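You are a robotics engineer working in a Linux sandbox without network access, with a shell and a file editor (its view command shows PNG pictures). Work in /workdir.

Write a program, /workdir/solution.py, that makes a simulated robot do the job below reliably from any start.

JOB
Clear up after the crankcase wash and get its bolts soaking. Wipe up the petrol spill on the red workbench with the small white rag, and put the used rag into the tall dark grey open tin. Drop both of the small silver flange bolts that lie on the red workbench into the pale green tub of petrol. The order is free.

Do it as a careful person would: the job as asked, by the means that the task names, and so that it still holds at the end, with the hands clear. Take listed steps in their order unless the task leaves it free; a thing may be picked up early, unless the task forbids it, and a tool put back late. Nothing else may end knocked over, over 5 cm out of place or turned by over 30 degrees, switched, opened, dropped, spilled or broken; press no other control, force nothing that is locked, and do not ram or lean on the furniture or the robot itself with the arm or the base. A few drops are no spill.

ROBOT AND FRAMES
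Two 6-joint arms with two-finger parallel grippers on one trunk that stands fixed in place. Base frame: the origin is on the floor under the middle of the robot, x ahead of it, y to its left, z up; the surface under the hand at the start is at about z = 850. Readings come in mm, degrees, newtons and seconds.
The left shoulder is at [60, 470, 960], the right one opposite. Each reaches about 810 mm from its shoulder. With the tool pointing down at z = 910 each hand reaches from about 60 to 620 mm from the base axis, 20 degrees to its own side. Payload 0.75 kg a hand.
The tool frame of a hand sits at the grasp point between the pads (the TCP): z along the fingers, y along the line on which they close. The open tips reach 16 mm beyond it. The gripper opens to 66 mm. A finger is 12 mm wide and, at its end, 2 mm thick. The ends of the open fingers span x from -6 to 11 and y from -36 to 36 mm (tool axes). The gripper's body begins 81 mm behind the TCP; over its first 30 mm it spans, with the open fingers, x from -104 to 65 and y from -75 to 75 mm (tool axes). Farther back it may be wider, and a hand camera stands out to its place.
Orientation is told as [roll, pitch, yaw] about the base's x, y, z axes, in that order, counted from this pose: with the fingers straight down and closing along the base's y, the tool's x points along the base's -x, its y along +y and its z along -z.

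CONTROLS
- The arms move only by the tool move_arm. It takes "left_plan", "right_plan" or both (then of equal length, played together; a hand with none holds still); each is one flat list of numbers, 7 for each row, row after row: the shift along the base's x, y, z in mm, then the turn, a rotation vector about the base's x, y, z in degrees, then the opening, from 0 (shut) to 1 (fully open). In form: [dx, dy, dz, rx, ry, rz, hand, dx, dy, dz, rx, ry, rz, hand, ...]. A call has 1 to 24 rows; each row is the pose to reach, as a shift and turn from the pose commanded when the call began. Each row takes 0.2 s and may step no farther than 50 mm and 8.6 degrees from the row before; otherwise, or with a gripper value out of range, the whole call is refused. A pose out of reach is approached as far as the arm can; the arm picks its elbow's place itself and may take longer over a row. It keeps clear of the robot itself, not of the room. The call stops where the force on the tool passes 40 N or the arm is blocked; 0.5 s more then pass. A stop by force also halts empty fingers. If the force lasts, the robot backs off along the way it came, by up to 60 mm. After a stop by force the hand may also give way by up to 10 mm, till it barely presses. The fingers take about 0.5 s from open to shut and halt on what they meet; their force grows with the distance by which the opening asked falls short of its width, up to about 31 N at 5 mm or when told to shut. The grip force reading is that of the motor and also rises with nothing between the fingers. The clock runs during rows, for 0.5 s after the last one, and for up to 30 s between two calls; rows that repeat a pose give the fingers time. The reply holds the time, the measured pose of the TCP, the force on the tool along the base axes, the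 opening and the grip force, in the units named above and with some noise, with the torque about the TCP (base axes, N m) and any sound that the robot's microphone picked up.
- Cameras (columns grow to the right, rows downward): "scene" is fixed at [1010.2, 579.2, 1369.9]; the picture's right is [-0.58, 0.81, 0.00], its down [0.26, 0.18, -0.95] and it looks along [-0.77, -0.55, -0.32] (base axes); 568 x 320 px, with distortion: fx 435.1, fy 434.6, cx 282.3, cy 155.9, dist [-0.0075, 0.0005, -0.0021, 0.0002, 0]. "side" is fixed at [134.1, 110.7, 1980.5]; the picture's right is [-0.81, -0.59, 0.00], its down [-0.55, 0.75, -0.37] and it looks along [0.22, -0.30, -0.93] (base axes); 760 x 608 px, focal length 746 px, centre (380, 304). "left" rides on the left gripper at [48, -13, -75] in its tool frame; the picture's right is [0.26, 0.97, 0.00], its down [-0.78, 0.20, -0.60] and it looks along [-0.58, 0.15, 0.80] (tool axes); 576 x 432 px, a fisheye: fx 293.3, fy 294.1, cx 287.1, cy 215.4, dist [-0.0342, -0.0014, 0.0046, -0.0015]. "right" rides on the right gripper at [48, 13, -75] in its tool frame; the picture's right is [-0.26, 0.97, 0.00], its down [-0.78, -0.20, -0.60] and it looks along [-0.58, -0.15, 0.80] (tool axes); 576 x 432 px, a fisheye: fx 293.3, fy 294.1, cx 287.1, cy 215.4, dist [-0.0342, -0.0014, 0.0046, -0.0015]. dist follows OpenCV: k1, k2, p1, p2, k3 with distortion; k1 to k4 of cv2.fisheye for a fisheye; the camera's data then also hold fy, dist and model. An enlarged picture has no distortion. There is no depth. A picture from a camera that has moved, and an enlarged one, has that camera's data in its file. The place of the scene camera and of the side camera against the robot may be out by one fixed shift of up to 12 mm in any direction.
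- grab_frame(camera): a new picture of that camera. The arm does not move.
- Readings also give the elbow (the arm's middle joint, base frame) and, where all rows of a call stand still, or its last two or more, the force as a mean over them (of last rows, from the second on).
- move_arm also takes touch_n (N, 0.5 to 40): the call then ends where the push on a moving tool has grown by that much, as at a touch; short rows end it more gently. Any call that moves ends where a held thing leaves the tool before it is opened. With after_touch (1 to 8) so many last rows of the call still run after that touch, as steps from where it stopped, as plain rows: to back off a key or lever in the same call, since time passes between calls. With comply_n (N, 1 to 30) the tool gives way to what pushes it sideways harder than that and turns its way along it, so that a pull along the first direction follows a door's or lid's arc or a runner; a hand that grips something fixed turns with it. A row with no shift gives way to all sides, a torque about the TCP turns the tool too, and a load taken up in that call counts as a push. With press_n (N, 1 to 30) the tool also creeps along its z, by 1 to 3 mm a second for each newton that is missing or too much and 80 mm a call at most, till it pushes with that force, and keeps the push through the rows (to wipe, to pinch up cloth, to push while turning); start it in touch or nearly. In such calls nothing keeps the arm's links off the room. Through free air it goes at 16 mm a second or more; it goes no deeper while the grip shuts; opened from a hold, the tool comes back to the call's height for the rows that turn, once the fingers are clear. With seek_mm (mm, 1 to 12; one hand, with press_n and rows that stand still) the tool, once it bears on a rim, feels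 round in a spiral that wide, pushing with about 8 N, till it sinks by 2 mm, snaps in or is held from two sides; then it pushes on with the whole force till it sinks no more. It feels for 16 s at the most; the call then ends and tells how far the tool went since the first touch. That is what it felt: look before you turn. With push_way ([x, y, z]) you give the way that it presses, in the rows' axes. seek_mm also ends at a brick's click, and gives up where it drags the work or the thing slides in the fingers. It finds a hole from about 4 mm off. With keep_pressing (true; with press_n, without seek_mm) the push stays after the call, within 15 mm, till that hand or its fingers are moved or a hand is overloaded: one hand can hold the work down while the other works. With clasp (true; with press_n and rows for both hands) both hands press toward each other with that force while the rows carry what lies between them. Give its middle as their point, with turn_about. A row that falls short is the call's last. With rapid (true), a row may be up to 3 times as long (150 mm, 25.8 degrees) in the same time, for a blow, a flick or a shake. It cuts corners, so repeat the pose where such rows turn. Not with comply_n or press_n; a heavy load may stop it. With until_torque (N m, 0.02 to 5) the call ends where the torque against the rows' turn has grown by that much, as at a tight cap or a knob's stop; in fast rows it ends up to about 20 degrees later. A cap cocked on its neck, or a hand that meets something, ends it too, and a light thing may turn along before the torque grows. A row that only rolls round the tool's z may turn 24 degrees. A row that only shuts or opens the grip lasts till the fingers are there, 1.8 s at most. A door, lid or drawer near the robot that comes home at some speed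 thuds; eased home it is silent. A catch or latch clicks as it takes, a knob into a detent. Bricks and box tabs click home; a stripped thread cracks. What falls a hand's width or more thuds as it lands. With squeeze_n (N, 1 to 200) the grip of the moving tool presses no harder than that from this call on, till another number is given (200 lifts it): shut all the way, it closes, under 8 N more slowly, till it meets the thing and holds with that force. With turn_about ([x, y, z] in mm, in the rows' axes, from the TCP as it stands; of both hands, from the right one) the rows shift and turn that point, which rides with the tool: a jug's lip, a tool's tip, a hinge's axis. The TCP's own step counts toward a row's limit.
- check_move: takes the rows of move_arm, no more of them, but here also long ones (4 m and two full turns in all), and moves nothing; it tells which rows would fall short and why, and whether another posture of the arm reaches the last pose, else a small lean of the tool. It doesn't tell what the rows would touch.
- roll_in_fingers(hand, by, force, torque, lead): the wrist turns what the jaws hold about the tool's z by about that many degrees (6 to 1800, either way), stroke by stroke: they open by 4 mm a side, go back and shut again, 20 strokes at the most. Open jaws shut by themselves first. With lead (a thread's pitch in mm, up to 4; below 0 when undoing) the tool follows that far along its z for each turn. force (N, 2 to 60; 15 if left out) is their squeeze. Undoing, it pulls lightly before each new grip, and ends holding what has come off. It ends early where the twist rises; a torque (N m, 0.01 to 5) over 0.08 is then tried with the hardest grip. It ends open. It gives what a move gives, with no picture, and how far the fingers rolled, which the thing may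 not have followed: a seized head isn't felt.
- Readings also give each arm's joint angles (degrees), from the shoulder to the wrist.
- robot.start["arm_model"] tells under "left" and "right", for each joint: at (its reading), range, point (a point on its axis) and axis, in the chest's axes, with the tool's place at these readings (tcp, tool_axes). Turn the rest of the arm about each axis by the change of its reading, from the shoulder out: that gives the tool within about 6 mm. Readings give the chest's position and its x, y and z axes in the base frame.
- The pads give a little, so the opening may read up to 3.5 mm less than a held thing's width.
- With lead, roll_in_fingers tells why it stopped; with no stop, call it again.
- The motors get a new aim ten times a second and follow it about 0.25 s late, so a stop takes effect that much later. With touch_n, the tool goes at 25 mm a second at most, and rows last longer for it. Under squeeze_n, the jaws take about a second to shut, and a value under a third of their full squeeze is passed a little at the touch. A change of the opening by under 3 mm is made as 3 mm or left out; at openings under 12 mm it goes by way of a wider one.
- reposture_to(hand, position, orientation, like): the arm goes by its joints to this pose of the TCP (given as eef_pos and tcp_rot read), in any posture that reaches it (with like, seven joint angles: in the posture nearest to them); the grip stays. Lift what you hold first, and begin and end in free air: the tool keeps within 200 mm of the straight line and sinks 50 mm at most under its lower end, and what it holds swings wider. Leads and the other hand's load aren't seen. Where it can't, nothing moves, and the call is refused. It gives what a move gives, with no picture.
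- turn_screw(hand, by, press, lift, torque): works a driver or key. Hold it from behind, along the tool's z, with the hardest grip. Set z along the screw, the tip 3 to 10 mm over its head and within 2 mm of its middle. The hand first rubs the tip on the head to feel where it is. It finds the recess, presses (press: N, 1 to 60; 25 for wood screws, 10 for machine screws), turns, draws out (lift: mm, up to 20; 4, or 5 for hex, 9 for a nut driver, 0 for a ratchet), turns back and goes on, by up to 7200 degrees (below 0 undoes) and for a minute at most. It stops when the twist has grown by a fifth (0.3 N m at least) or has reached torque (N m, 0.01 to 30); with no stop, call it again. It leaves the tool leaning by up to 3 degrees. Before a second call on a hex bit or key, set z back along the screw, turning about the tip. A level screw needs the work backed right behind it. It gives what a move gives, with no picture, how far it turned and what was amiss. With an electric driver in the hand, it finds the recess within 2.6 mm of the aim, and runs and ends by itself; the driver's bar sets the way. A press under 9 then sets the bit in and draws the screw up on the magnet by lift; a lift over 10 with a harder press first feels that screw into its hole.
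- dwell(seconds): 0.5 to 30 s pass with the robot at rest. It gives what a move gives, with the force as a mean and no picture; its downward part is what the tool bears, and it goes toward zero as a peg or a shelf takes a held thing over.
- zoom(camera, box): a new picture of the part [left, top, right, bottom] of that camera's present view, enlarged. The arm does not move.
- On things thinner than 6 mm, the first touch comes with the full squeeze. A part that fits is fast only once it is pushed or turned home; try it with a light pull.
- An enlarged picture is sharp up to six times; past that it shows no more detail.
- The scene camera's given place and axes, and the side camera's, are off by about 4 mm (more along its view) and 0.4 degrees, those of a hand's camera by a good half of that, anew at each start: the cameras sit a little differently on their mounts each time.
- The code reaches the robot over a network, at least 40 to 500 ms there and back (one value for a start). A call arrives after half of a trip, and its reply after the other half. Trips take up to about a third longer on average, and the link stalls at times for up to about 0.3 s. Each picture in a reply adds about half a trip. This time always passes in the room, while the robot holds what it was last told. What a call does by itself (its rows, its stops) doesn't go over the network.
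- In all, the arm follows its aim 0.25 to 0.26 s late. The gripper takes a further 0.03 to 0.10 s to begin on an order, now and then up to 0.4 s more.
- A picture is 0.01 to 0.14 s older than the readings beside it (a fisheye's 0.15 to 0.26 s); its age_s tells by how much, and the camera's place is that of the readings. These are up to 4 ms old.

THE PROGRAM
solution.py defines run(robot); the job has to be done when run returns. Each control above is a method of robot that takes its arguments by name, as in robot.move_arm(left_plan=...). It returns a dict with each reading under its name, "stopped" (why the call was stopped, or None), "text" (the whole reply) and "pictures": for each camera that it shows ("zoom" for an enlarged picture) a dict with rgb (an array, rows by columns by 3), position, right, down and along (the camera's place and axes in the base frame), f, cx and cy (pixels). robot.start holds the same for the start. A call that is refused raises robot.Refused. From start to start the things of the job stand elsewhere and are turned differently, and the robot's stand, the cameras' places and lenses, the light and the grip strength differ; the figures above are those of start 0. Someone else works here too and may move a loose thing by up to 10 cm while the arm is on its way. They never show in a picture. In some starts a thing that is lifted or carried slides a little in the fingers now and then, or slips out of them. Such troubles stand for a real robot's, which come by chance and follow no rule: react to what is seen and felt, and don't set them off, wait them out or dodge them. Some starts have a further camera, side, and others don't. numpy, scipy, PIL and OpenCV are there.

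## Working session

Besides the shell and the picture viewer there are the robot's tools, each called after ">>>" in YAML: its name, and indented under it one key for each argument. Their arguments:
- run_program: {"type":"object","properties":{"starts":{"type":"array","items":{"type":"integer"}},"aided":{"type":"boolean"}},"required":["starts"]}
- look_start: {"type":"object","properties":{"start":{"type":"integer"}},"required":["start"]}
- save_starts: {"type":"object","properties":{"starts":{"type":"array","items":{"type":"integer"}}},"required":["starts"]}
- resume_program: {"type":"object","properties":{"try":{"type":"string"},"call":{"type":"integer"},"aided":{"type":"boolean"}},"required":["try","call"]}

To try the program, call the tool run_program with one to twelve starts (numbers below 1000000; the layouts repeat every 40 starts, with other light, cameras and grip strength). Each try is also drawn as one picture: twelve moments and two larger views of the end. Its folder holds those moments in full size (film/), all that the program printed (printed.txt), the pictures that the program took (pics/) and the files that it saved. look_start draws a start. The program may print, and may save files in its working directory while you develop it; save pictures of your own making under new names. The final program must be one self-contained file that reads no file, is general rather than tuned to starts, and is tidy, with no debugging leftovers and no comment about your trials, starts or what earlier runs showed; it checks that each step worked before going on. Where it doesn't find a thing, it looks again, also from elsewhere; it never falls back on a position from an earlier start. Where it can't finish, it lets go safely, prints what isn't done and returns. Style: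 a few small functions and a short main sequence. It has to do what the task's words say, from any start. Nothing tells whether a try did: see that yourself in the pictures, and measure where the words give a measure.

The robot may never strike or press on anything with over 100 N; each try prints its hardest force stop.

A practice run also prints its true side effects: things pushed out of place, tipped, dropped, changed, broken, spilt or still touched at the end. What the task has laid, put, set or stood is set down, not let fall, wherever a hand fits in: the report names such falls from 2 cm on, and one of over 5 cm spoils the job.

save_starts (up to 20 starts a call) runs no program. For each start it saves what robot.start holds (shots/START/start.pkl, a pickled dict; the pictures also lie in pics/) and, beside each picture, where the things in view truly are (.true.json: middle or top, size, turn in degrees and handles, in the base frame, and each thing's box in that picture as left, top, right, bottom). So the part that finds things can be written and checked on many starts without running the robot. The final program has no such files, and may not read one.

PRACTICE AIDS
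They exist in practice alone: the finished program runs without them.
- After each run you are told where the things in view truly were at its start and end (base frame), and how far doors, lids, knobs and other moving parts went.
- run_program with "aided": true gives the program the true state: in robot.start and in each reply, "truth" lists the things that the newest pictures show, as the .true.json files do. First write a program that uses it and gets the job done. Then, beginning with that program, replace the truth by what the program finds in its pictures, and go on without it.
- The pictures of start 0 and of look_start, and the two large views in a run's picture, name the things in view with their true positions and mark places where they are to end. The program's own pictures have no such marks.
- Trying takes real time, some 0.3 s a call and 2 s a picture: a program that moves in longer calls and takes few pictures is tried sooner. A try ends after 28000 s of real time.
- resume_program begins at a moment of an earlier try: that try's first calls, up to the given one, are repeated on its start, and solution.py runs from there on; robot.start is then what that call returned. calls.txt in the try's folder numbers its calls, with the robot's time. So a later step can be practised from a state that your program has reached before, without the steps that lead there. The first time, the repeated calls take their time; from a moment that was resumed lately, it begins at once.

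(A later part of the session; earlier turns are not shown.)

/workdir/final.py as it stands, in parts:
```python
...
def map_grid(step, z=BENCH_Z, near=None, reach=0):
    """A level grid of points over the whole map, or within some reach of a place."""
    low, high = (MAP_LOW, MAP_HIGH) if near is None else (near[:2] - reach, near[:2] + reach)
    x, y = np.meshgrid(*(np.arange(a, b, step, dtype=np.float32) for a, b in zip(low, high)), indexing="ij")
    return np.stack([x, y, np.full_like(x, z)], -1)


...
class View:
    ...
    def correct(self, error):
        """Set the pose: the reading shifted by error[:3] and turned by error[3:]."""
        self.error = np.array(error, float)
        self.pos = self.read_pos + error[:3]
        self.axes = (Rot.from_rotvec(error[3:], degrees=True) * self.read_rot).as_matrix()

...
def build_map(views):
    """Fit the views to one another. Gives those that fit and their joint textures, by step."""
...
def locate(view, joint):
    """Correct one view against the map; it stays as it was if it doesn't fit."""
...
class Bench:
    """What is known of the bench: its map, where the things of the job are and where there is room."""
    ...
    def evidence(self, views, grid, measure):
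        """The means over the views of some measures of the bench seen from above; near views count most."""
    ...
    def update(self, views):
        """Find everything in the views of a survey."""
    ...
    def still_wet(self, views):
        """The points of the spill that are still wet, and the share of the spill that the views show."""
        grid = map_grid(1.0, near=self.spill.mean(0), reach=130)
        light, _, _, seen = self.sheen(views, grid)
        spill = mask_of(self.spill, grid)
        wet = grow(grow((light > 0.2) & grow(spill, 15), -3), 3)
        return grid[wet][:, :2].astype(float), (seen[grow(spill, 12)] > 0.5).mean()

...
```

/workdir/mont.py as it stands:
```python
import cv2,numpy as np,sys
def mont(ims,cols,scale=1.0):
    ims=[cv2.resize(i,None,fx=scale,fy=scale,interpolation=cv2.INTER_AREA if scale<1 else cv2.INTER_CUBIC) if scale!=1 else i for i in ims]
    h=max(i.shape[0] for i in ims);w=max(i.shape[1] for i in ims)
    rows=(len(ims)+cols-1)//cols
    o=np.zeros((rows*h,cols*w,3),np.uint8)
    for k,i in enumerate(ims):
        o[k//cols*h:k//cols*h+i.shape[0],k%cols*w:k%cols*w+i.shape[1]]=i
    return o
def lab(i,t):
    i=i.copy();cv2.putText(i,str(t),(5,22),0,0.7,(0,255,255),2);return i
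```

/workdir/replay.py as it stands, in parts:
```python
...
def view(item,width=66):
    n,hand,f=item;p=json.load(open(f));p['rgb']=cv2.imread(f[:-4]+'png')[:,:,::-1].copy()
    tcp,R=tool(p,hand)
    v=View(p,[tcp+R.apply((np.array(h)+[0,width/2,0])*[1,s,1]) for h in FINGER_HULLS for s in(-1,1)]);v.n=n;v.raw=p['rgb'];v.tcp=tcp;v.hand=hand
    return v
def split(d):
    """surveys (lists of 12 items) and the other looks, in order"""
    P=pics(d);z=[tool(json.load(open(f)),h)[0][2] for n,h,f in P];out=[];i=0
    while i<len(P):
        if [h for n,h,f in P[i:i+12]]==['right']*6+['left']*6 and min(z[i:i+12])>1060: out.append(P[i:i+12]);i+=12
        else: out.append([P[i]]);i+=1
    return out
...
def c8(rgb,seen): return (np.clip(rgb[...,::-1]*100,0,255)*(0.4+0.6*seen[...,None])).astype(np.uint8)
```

>>> run_program:
  starts: [28,68,23,25,26,67,62,69,31418,43]

```text
start 28: the program ran to its end; ended at 474 s after 255 calls; force stops 0; side effects: none; picture: runs/019_start28/film.png
truly, at the start (base frame, mm): white rag middle [690.0, 231.0, 850.0], its own corners [[751.0, 187.0, 851.0], [727.0, 268.0, 850.0], [648.0, 265.0, 850.0], [629.0, 209.0, 850.0]], 100% lying open; waste petrol tin middle [498.0, -97.0, 925.0], turned -111.0 degrees; short flange bolt middle [365.0, 255.0, 857.0], turned -162.0 degrees; pale green tub middle [412.0, 429.0, 893.0], turned -111.0 degrees; medium flange bolt middle [411.0, 126.0, 856.0], turned -142.0 degrees; degreaser spray trigger middle [620.0, 473.0, 1075.0], turned to -0.0 degrees (shut 0.0, open 20.0)
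truly, at the end (base frame, mm): white rag middle [509.0, -98.0, 860.0], its own corners [[510.0, -142.0, 854.0], [527.0, -89.0, 854.0], [512.0, -63.0, 861.0], [471.0, -95.0, 856.0]], 46% lying open; waste petrol tin middle [498.0, -97.0, 925.0], turned -111.0 degrees; short flange bolt middle [409.0, 408.0, 857.0], turned 175.0 degrees; pale green tub middle [412.0, 429.0, 893.0], turned -111.0 degrees; medium flange bolt middle [409.0, 453.0, 860.0], turned -157.0 degrees; degreaser spray trigger middle [620.0, 473.0, 1075.0], turned to -0.0 degrees (shut 0.0, open 20.0); degreaser spray middle [620.0, 510.0, 985.0], turned 90.0 degrees; chrome collar middle [610.0, 370.0, 860.0], turned 90.0 degrees; measuring jug middle [630.0, 660.0, 922.0], turned -70.0 degrees
truly, parts that move: degreaser spray trigger turns from 0 (shut) to 20 (open) degrees: -0 at the start, -0 to -0 on the way, -0 at the end; air valve turns from 0 (shut) to 90 (open) degrees: 0 at the start, 0 to 0 on the way, 0 at the end
Looking again: the tin is out of this arm's reach.
All done.

start 68: the program ran to its end; ended at 413 s after 241 calls; force stops 0; side effects: none; picture: runs/019_start68/film.png
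truly, at the start (base frame, mm): white rag middle [690.0, 231.0, 850.0], its own corners [[751.0, 187.0, 851.0], [727.0, 268.0, 850.0], [648.0, 265.0, 850.0], [629.0, 209.0, 850.0]], 100% lying open; waste petrol tin middle [498.0, -97.0, 925.0], turned -111.0 degrees; short flange bolt middle [365.0, 255.0, 857.0], turned -162.0 degrees; pale green tub middle [412.0, 429.0, 893.0], turned -111.0 degrees; medium flange bolt middle [411.0, 126.0, 856.0], turned -142.0 degrees; degreaser spray trigger middle [620.0, 473.0, 1075.0], turned to -0.0 degrees (shut 0.0, open 20.0)
truly, at the end (base frame, mm): white rag middle [501.0, -95.0, 858.0], its own corners [[488.0, -153.0, 856.0], [534.0, -95.0, 856.0], [468.0, -65.0, 859.0], [510.0, -74.0, 855.0]], 53% lying open; waste petrol tin middle [498.0, -97.0, 925.0], turned -111.0 degrees; short flange bolt middle [406.0, 411.0, 857.0], turned 177.0 degrees; pale green tub middle [412.0, 429.0, 893.0], turned -111.0 degrees; medium flange bolt middle [401.0, 440.0, 857.0], turned -166.0 degrees; degreaser spray trigger middle [620.0, 473.0, 1075.0], turned to -0.0 degrees (shut 0.0, open 20.0); degreaser spray middle [620.0, 510.0, 985.0], turned 90.0 degrees; chrome collar middle [610.0, 370.0, 860.0], turned 90.0 degrees; measuring jug middle [630.0, 660.0, 922.0], turned -70.0 degrees; air valve middle [562.0, -151.0, 976.0], turned to 0.0 degrees (shut 0.0, open 90.0)
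truly, parts that move: degreaser spray trigger turns from 0 (shut) to 20 (open) degrees: -0 at the start, -0 to -0 on the way, -0 at the end; air valve turns from 0 (shut) to 90 (open) degrees: 0 at the start, 0 to 0 on the way, 0 at the end
Looking again: the tin is out of this arm's reach.
All done.

start 23: the program ran to its end; ended at 400 s after 194 calls; force stops 0; side effects: none; picture: runs/019_start23/film.png
truly, at the start (base frame, mm): white rag middle [640.0, -69.0, 850.0], its own corners [[701.0, -113.0, 851.0], [677.0, -32.0, 850.0], [598.0, -35.0, 850.0], [579.0, -91.0, 850.0]], 100% lying open; waste petrol tin middle [435.0, -369.0, 925.0], turned 76.0 degrees; short flange bolt middle [306.0, -22.0, 857.0], turned 170.0 degrees; pale green tub middle [374.0, 162.0, 893.0], turned 138.0 degrees; medium flange bolt middle [288.0, 50.0, 856.0], turned -128.0 degrees; lid middle [570.0, 520.0, 1065.0], turned 90.0 degrees; motor oil bottle middle [570.0, 520.0, 961.0], turned 90.0 degrees; measuring jug middle [580.0, 360.0, 922.0], turned -70.0 degrees; degreaser spray trigger middle [570.0, 173.0, 1075.0], turned to -0.0 degrees (shut 0.0, open 20.0); degreaser spray middle [570.0, 210.0, 985.0], turned 90.0 degrees
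truly, at the end (base frame, mm): white rag middle [415.0, -375.0, 860.0], its own corners [[436.0, -405.0, 857.0], [433.0, -353.0, 854.0], [384.0, -351.0, 856.0], [379.0, -376.0, 866.0]], 44% lying open; waste petrol tin middle [435.0, -369.0, 925.0], turned 76.0 degrees; short flange bolt middle [369.0, 144.0, 860.0], turned -167.0 degrees; pale green tub middle [374.0, 162.0, 893.0], turned 138.0 degrees; medium flange bolt middle [385.0, 169.0, 860.0], turned -13.0 degrees; air valve middle [512.0, -451.0, 976.0], turned to 0.0 degrees (shut 0.0, open 90.0); lid middle [570.0, 520.0, 1065.0], turned 90.0 degrees; motor oil bottle middle [570.0, 520.0, 961.0], turned 90.0 degrees; measuring jug middle [580.0, 360.0, 922.0], turned -70.0 degrees; degreaser spray trigger middle [570.0, 173.0, 1075.0], turned to -0.0 degrees (shut 0.0, open 20.0); degreaser spray middle [570.0, 210.0, 985.0], turned 90.0 degrees
truly, parts that move: degreaser spray trigger turns from 0 (shut) to 20 (open) degrees: -0 at the start, -0 to -0 on the way, -0 at the end; air valve turns from 0 (shut) to 90 (open) degrees: 0 at the start, 0 to 0 on the way, 0 at the end
All done.

start 25: the program ran to its end; ended at 355 s after 186 calls; force stops 0; side effects: none; picture: runs/019_start25/film.png
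truly, at the start (base frame, mm): white rag middle [640.0, -119.0, 850.0], its own corners [[701.0, -163.0, 851.0], [677.0, -82.0, 850.0], [598.0, -85.0, 850.0], [579.0, -141.0, 850.0]], 100% lying open; waste petrol tin middle [452.0, -301.0, 925.0], turned 24.0 degrees; short flange bolt middle [350.0, -163.0, 857.0], turned 38.0 degrees; pale green tub middle [433.0, 58.0, 893.0], turned -44.0 degrees; medium flange bolt middle [295.0, -183.0, 856.0], turned -39.0 degrees; lid middle [570.0, 470.0, 1065.0], turned 90.0 degrees; motor oil bottle middle [570.0, 470.0, 961.0], turned 90.0 degrees; measuring jug middle [580.0, 310.0, 922.0], turned -70.0 degrees; air valve middle [512.0, -501.0, 976.0], turned to 0.0 degrees (shut 0.0, open 90.0)
truly, at the end (base frame, mm): white rag middle [435.0, -308.0, 860.0], its own corners [[467.0, -317.0, 854.0], [443.0, -284.0, 857.0], [417.0, -296.0, 854.0], [395.0, -298.0, 860.0]], 43% lying open; waste petrol tin middle [452.0, -301.0, 925.0], turned 24.0 degrees; short flange bolt middle [435.0, 66.0, 860.0], turned 172.0 degrees; pale green tub middle [433.0, 58.0, 893.0], turned -44.0 degrees; medium flange bolt middle [417.0, 65.0, 862.0], turned -107.0 degrees; lid middle [570.0, 470.0, 1065.0], turned 90.0 degrees; air valve middle [512.0, -501.0, 976.0], turned to 0.0 degrees (shut 0.0, open 90.0); motor oil bottle middle [570.0, 470.0, 961.0], turned 90.0 degrees; measuring jug middle [580.0, 310.0, 922.0], turned -70.0 degrees; degreaser spray trigger middle [570.0, 123.0, 1075.0], turned to -0.0 degrees (shut 0.0, open 20.0)
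truly, parts that move: air valve turns from 0 (shut) to 90 (open) degrees: 0 at the start, 0 to 0 on the way, 0 at the end; degreaser spray trigger turns from 0 (shut) to 20 (open) degrees: -0 at the start, -0 to -0 on the way, -0 at the end
All done.

start 26: the program ran to its end; ended at 404 s after 190 calls; force stops 0; side effects: none; picture: runs/019_start26/film.png
truly, at the start (base frame, mm): white rag middle [640.0, -119.0, 850.0], its own corners [[701.0, -162.0, 851.0], [677.0, -82.0, 850.0], [598.0, -85.0, 850.0], [580.0, -140.0, 850.0]], 100% lying open; waste petrol tin middle [404.0, -378.0, 925.0], turned 114.0 degrees; short flange bolt middle [277.0, -129.0, 857.0], turned -18.0 degrees; pale green tub middle [310.0, 57.0, 893.0], turned 88.0 degrees; medium flange bolt middle [306.0, -163.0, 856.0], turned 14.0 degrees; lid middle [570.0, 470.0, 1065.0], turned 90.0 degrees; motor oil bottle middle [570.0, 470.0, 961.0], turned 90.0 degrees; air valve middle [512.0, -501.0, 976.0], turned to 0.0 degrees (shut 0.0, open 90.0); measuring jug middle [580.0, 310.0, 922.0], turned -70.0 degrees
truly, at the end (base frame, mm): white rag middle [385.0, -374.0, 860.0], its own corners [[395.0, -399.0, 854.0], [413.0, -369.0, 854.0], [379.0, -334.0, 854.0], [357.0, -347.0, 863.0]], 54% lying open; waste petrol tin middle [404.0, -378.0, 925.0], turned 114.0 degrees; short flange bolt middle [288.0, 67.0, 860.0], turned 69.0 degrees; pale green tub middle [310.0, 57.0, 893.0], turned 88.0 degrees; medium flange bolt middle [327.0, 67.0, 860.0], turned 44.0 degrees; air valve middle [512.0, -501.0, 976.0], turned to 0.0 degrees (shut 0.0, open 90.0); lid middle [570.0, 470.0, 1065.0], turned 90.0 degrees; motor oil bottle middle [570.0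, 470.0, 961.0], turned 90.0 degrees; measuring jug middle [580.0, 310.0, 922.0], turned -70.0 degrees; degreaser spray trigger middle [570.0, 124.0, 1075.0], turned to -0.0 degrees (shut 0.0, open 20.0)
truly, parts that move: air valve turns from 0 (shut) to 90 (open) degrees: 0 at the start, 0 to 0 on the way, 0 at the end; degreaser spray trigger turns from 0 (shut) to 20 (open) degrees: -0 at the start, -0 to -0 on the way, -0 at the end
All done.

start 67: the program ran to its end; ended at 435 s after 261 calls; force stops 0; side effects: none; picture: runs/019_start67/film.png
truly, at the start (base frame, mm): white rag middle [640.0, -69.0, 850.0], its own corners [[701.0, -113.0, 851.0], [677.0, -32.0, 850.0], [598.0, -35.0, 850.0], [579.0, -91.0, 850.0]], 100% lying open; waste petrol tin middle [445.0, -312.0, 925.0], turned -12.0 degrees; short flange bolt middle [329.0, -11.0, 857.0], turned 65.0 degrees; pale green tub middle [368.0, 188.0, 893.0], turned 134.0 degrees; medium flange bolt middle [315.0, -163.0, 856.0], turned 28.0 degrees; lid middle [570.0, 520.0, 1065.0], turned 90.0 degrees; motor oil bottle middle [570.0, 520.0, 961.0], turned 90.0 degrees; air valve middle [512.0, -451.0, 976.0], turned to 0.0 degrees (shut 0.0, open 90.0); measuring jug middle [580.0, 360.0, 922.0], turned -70.0 degrees; degreaser spray trigger middle [570.0, 173.0, 1075.0], turned to -0.0 degrees (shut 0.0, open 20.0); degreaser spray middle [570.0, 210.0, 985.0], turned 90.0 degrees
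truly, at the end (base frame, mm): white rag middle [430.0, -322.0, 860.0], its own corners [[432.0, -341.0, 854.0], [464.0, -297.0, 855.0], [401.0, -303.0, 859.0], [389.0, -322.0, 874.0]], 48% lying open; waste petrol tin middle [445.0, -312.0, 925.0], turned -12.0 degrees; short flange bolt middle [352.0, 193.0, 858.0], turned 138.0 degrees; pale green tub middle [368.0, 188.0, 893.0], turned 134.0 degrees; medium flange bolt middle [348.0, 191.0, 862.0], turned 37.0 degrees; air valve middle [512.0, -451.0, 976.0], turned to 0.0 degrees (shut 0.0, open 90.0); lid middle [570.0, 520.0, 1065.0], turned 90.0 degrees; motor oil bottle middle [570.0, 520.0, 961.0], turned 90.0 degrees; measuring jug middle [580.0, 360.0, 922.0], turned -70.0 degrees; degreaser spray trigger middle [570.0, 173.0, 1075.0], turned to -0.0 degrees (shut 0.0, open 20.0); degreaser spray middle [570.0, 210.0, 985.0], turned 90.0 degrees
truly, parts that move: air valve turns from 0 (shut) to 90 (open) degrees: 0 at the start, 0 to 0 on the way, 0 at the end; degreaser spray trigger turns from 0 (shut) to 20 (open) degrees: -0 at the start, -0 to -0 on the way, -0 at the end
Looking again: the tub is out of this arm's reach.
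All done.

start 62: the program ran to its end; ended at 331 s after 180 calls; force stops 0; side effects: none; picture: runs/019_start62/film.png
truly, at the start (base frame, mm): white rag middle [690.0, -169.0, 850.0], its own corners [[751.0, -212.0, 851.0], [727.0, -132.0, 850.0], [648.0, -135.0, 850.0], [630.0, -190.0, 850.0]], 100% lying open; waste petrol tin middle [535.0, -341.0, 925.0], turned -83.0 degrees; short flange bolt middle [339.0, -186.0, 857.0], turned -137.0 degrees; pale green tub middle [391.0, 33.0, 893.0], turned -54.0 degrees; medium flange bolt middle [438.0, -113.0, 856.0], turned -163.0 degrees; lid middle [620.0, 420.0, 1065.0], turned 90.0 degrees; motor oil bottle middle [620.0, 420.0, 961.0], turned 90.0 degrees; air valve middle [562.0, -551.0, 976.0], turned to 0.0 degrees (shut 0.0, open 90.0)
truly, at the end (base frame, mm): white rag middle [513.0, -341.0, 860.0], its own corners [[546.0, -363.0, 854.0], [516.0, -323.0, 854.0], [488.0, -323.0, 854.0], [478.0, -336.0, 865.0]], 43% lying open; waste petrol tin middle [535.0, -341.0, 925.0], turned -83.0 degrees; short flange bolt middle [392.0, 21.0, 858.0], turned 71.0 degrees; pale green tub middle [391.0, 33.0, 893.0], turned -54.0 degrees; medium flange bolt middle [381.0, 26.0, 858.0], turned -113.0 degrees; air valve middle [562.0, -551.0, 976.0], turned to 0.0 degrees (shut 0.0, open 90.0); lid middle [620.0, 420.0, 1065.0], turned 90.0 degrees; motor oil bottle middle [620.0, 420.0, 961.0], turned 90.0 degrees
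truly, parts that move: air valve turns from 0 (shut) to 90 (open) degrees: 0 at the start, 0 to 0 on the way, 0 at the end; degreaser spray trigger turns from 0 (shut) to 20 (open) degrees: -0 at the start, -0 to -0 on the way, -0 at the end
All done.

start 69: the program ran to its end; ended at 373 s after 196 calls; force stops 0; side effects: none; picture: runs/019_start69/film.png
truly, at the start (base frame, mm): white rag middle [690.0, -169.0, 850.0], its own corners [[751.0, -213.0, 851.0], [727.0, -132.0, 850.0], [648.0, -135.0, 850.0], [629.0, -191.0, 850.0]], 100% lying open; waste petrol tin middle [473.0, -405.0, 925.0], turned 37.0 degrees; short flange bolt middle [319.0, 17.0, 857.0], turned 7.0 degrees; pale green tub middle [427.0, 99.0, 893.0], turned -55.0 degrees; medium flange bolt middle [376.0, -105.0, 856.0], turned -113.0 degrees; lid middle [620.0, 420.0, 1065.0], turned 90.0 degrees; motor oil bottle middle [620.0, 420.0, 961.0], turned 90.0 degrees
truly, at the end (base frame, mm): white rag middle [449.0, -400.0, 860.0], its own corners [[430.0, -406.0, 854.0], [479.0, -395.0, 857.0], [422.0, -394.0, 855.0], [429.0, -372.0, 859.0]], 32% lying open; waste petrol tin middle [473.0, -405.0, 925.0], turned 37.0 degrees; short flange bolt middle [426.0, 102.0, 864.0], turned -114.0 degrees; pale green tub middle [427.0, 99.0, 893.0], turned -55.0 degrees; medium flange bolt middle [431.0, 99.0, 860.0], turned -12.0 degrees; air valve middle [562.0, -551.0, 976.0], turned to 0.0 degrees (shut 0.0, open 90.0); lid middle [620.0, 420.0, 1065.0], turned 90.0 degrees; motor oil bottle middle [620.0, 420.0, 961.0], turned 90.0 degrees
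truly, parts that move: air valve turns from 0 (shut) to 90 (open) degrees: 0 at the start, 0 to 0 on the way, 0 at the end; degreaser spray trigger turns from 0 (shut) to 20 (open) degrees: -0 at the start, -0 to -0 on the way, -0 at the end
All done.

start 31418: the program ran to its end; ended at 340 s after 178 calls; force stops 0; side effects: none; picture: runs/019_start31418/film.png
truly, at the start (base frame, mm): white rag middle [640.0, 181.0, 850.0], its own corners [[701.0, 137.0, 851.0], [677.0, 218.0, 850.0], [598.0, 215.0, 850.0], [579.0, 159.0, 850.0]], 100% lying open; waste petrol tin middle [454.0, -45.0, 925.0], turned -108.0 degrees; short flange bolt middle [321.0, 176.0, 857.0], turned 33.0 degrees; pale green tub middle [347.0, 380.0, 893.0], turned 147.0 degrees; medium flange bolt middle [406.0, 84.0, 856.0], turned 176.0 degrees; degreaser spray trigger middle [570.0, 423.0, 1075.0], turned to -0.0 degrees (shut 0.0, open 20.0); air valve middle [512.0, -201.0, 976.0], turned to 0.0 degrees (shut 0.0, open 90.0); degreaser spray middle [570.0, 460.0, 985.0], turned 90.0 degrees; chrome collar middle [560.0, 320.0, 860.0], turned 90.0 degrees
truly, at the end (base frame, mm): white rag middle [447.0, -34.0, 859.0], its own corners [[462.0, -93.0, 855.0], [449.0, -38.0, 854.0], [447.0, 8.0, 854.0], [415.0, -18.0, 854.0]], 46% lying open; waste petrol tin middle [454.0, -45.0, 925.0], turned -108.0 degrees; short flange bolt middle [339.0, 363.0, 858.0], turned -61.0 degrees; pale green tub middle [347.0, 380.0, 893.0], turned 147.0 degrees; medium flange bolt middle [334.0, 393.0, 858.0], turned -177.0 degrees; degreaser spray trigger middle [570.0, 423.0, 1075.0], turned to -0.0 degrees (shut 0.0, open 20.0); degreaser spray middle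 [570.0, 460.0, 985.0], turned 90.0 degrees; air valve middle [512.0, -201.0, 976.0], turned to 0.0 degrees (shut 0.0, open 90.0); measuring jug middle [580.0, 610.0, 922.0], turned -70.0 degrees; chrome collar middle [560.0, 320.0, 860.0], turned 90.0 degrees
truly, parts that move: degreaser spray trigger turns from 0 (shut) to 20 (open) degrees: -0 at the start, -0 to -0 on the way, -0 at the end; air valve turns from 0 (shut) to 90 (open) degrees: 0 at the start, 0 to 0 on the way, 0 at the end
All done.

start 43: the program ran to its end; ended at 312 s after 177 calls; force stops 0; side effects: none; picture: runs/019_start43/film.png
truly, at the start (base frame, mm): white rag middle [640.0, 181.0, 850.0], its own corners [[701.0, 137.0, 851.0], [677.0, 218.0, 850.0], [598.0, 215.0, 850.0], [579.0, 159.0, 850.0]], 100% lying open; waste petrol tin middle [414.0, -110.0, 925.0], turned 135.0 degrees; short flange bolt middle [405.0, 274.0, 857.0], turned 121.0 degrees; pale green tub middle [412.0, 372.0, 893.0], turned -125.0 degrees; medium flange bolt middle [376.0, 82.0, 856.0], turned 71.0 degrees; degreaser spray trigger middle [570.0, 423.0, 1075.0], turned to -0.0 degrees (shut 0.0, open 20.0); air valve middle [512.0, -201.0, 976.0], turned to 0.0 degrees (shut 0.0, open 90.0); chrome collar middle [560.0, 320.0, 860.0], turned 90.0 degrees; degreaser spray middle [570.0, 460.0, 985.0], turned 90.0 degrees
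truly, at the end (base frame, mm): white rag middle [414.0, -101.0, 858.0], its own corners [[421.0, -159.0, 856.0], [439.0, -99.0, 857.0], [402.0, -54.0, 854.0], [400.0, -79.0, 855.0]], 58% lying open; waste petrol tin middle [414.0, -110.0, 925.0], turned 135.0 degrees; short flange bolt middle [413.0, 387.0, 860.0], turned 142.0 degrees; pale green tub middle [412.0, 372.0, 893.0], turned -125.0 degrees; medium flange bolt middle [399.0, 367.0, 858.0], turned 144.0 degrees; degreaser spray trigger middle [570.0, 423.0, 1075.0], turned to -0.0 degrees (shut 0.0, open 20.0); degreaser spray middle [570.0, 460.0, 985.0], turned 90.0 degrees; measuring jug middle [580.0, 610.0, 922.0], turned -70.0 degrees; air valve middle [512.0, -201.0, 976.0], turned to 0.0 degrees (shut 0.0, open 90.0); chrome collar middle [560.0, 320.0, 860.0], turned 90.0 degrees
truly, parts that move: degreaser spray trigger turns from 0 (shut) to 20 (open) degrees: -0 at the start, -0 to -0 on the way, -0 at the end; air valve turns from 0 (shut) to 90 (open) degrees: 0 at the start, 0 to 0 on the way, 0 at the end
All done.
```

```bash
cd /workdir; cat > spillcheck.py <<'EOF'
"""python3 spillcheck.py runs/NNN_*: before/after top-down crops of the spill from a run's own pics -> v/a.jpg"""
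from replay import *
from multiprocessing import Pool
def one(d):
    G=[g for g in split(d) if len(g)>1];b=Bench()
    vs,b.joint=build_map([view(i) for i in G[0]]);b.update(vs);E={v.hand:v.error for v in vs}
    ws=[view(i) for i in G[-1]]
    for w in ws: w.correct(E[w.hand]);locate(w,b.joint)
    ws=[w for w in ws if w.fitted];grid=map_grid(1.0,near=b.spill.mean(0),reach=95);ims=[]
    for x in (vs,ws):
        rgb=np.dstack(b.evidence(x,grid,lambda rgb,seen:list(np.moveaxis(rgb,-1,0))));ims.append(c8(rgb,np.ones(rgb.shape[:2]))[:190,:190])
    wet,share=b.still_wet(ws)
    return lab(np.ascontiguousarray(np.vstack(ims)),d.split('start')[1]),(d.split('start')[1],len(wet),round(float(share),2))
if __name__=='__main__':
    with Pool(2) as p: R=p.map(one,sys.argv[1:])
    cv2.imwrite('v/a.jpg',cv2.resize(np.hstack([r[0] for r in R]),None,fx=0.75,fy=0.75,interpolation=cv2.INTER_AREA),[1,90]);print('start, wet mm2 left, share seen:',[r[1] for r in R])
EOF
timeout 570 python3 spillcheck.py runs/019_*
```

```text
start, wet mm2 left, share seen: [('23', 0, 1.0), ('25', 0, 1.0), ('26', 0, 1.0), ('28', 0, 1.0), ('31418', 0, 1.0), ('43', 0, 1.0), ('62', 0, 1.0), ('67', 0, 1.0), ('68', 0, 1.0), ('69', 0, 1.0)]
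```

View /workdir/v/a.jpg

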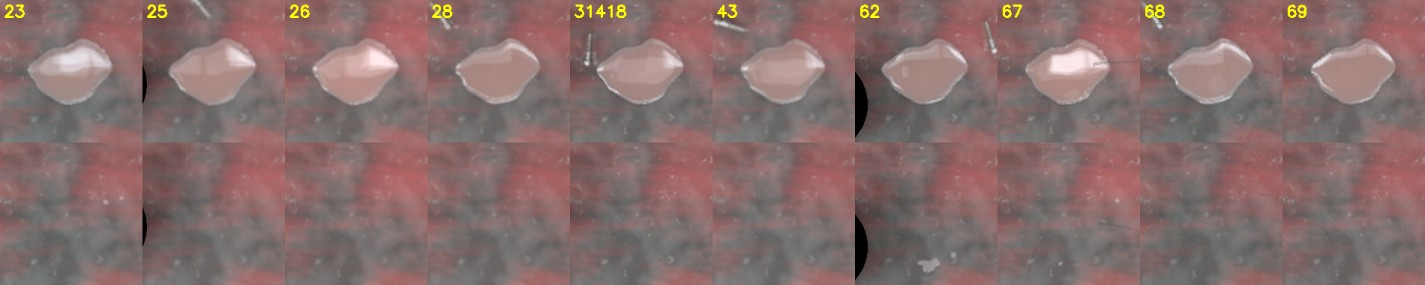

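```bash
cd /workdir; wc -l src/*.py; cat build.sh
```

```text
  224 src/a_vision.py
  240 src/b_find.py
  212 src/c_move.py
  302 src/d_task.py
   57 src/x_debug.py
   64 src/x_hook.py
   52 src/x_motion.py
 1151 total
cd /workdir; cat src/a_vision.py src/b_find.py src/c_move.py src/d_task.py > final.py
if [ "$1" = final ]; then cp final.py solution.py
elif [ "$1" = hook ]; then (cat final.py; sed '/^#HOOK/r src/x_hook.py' src/x_debug.py) > solution.py
else cat final.py src/x_debug.py > solution.py; fi
```

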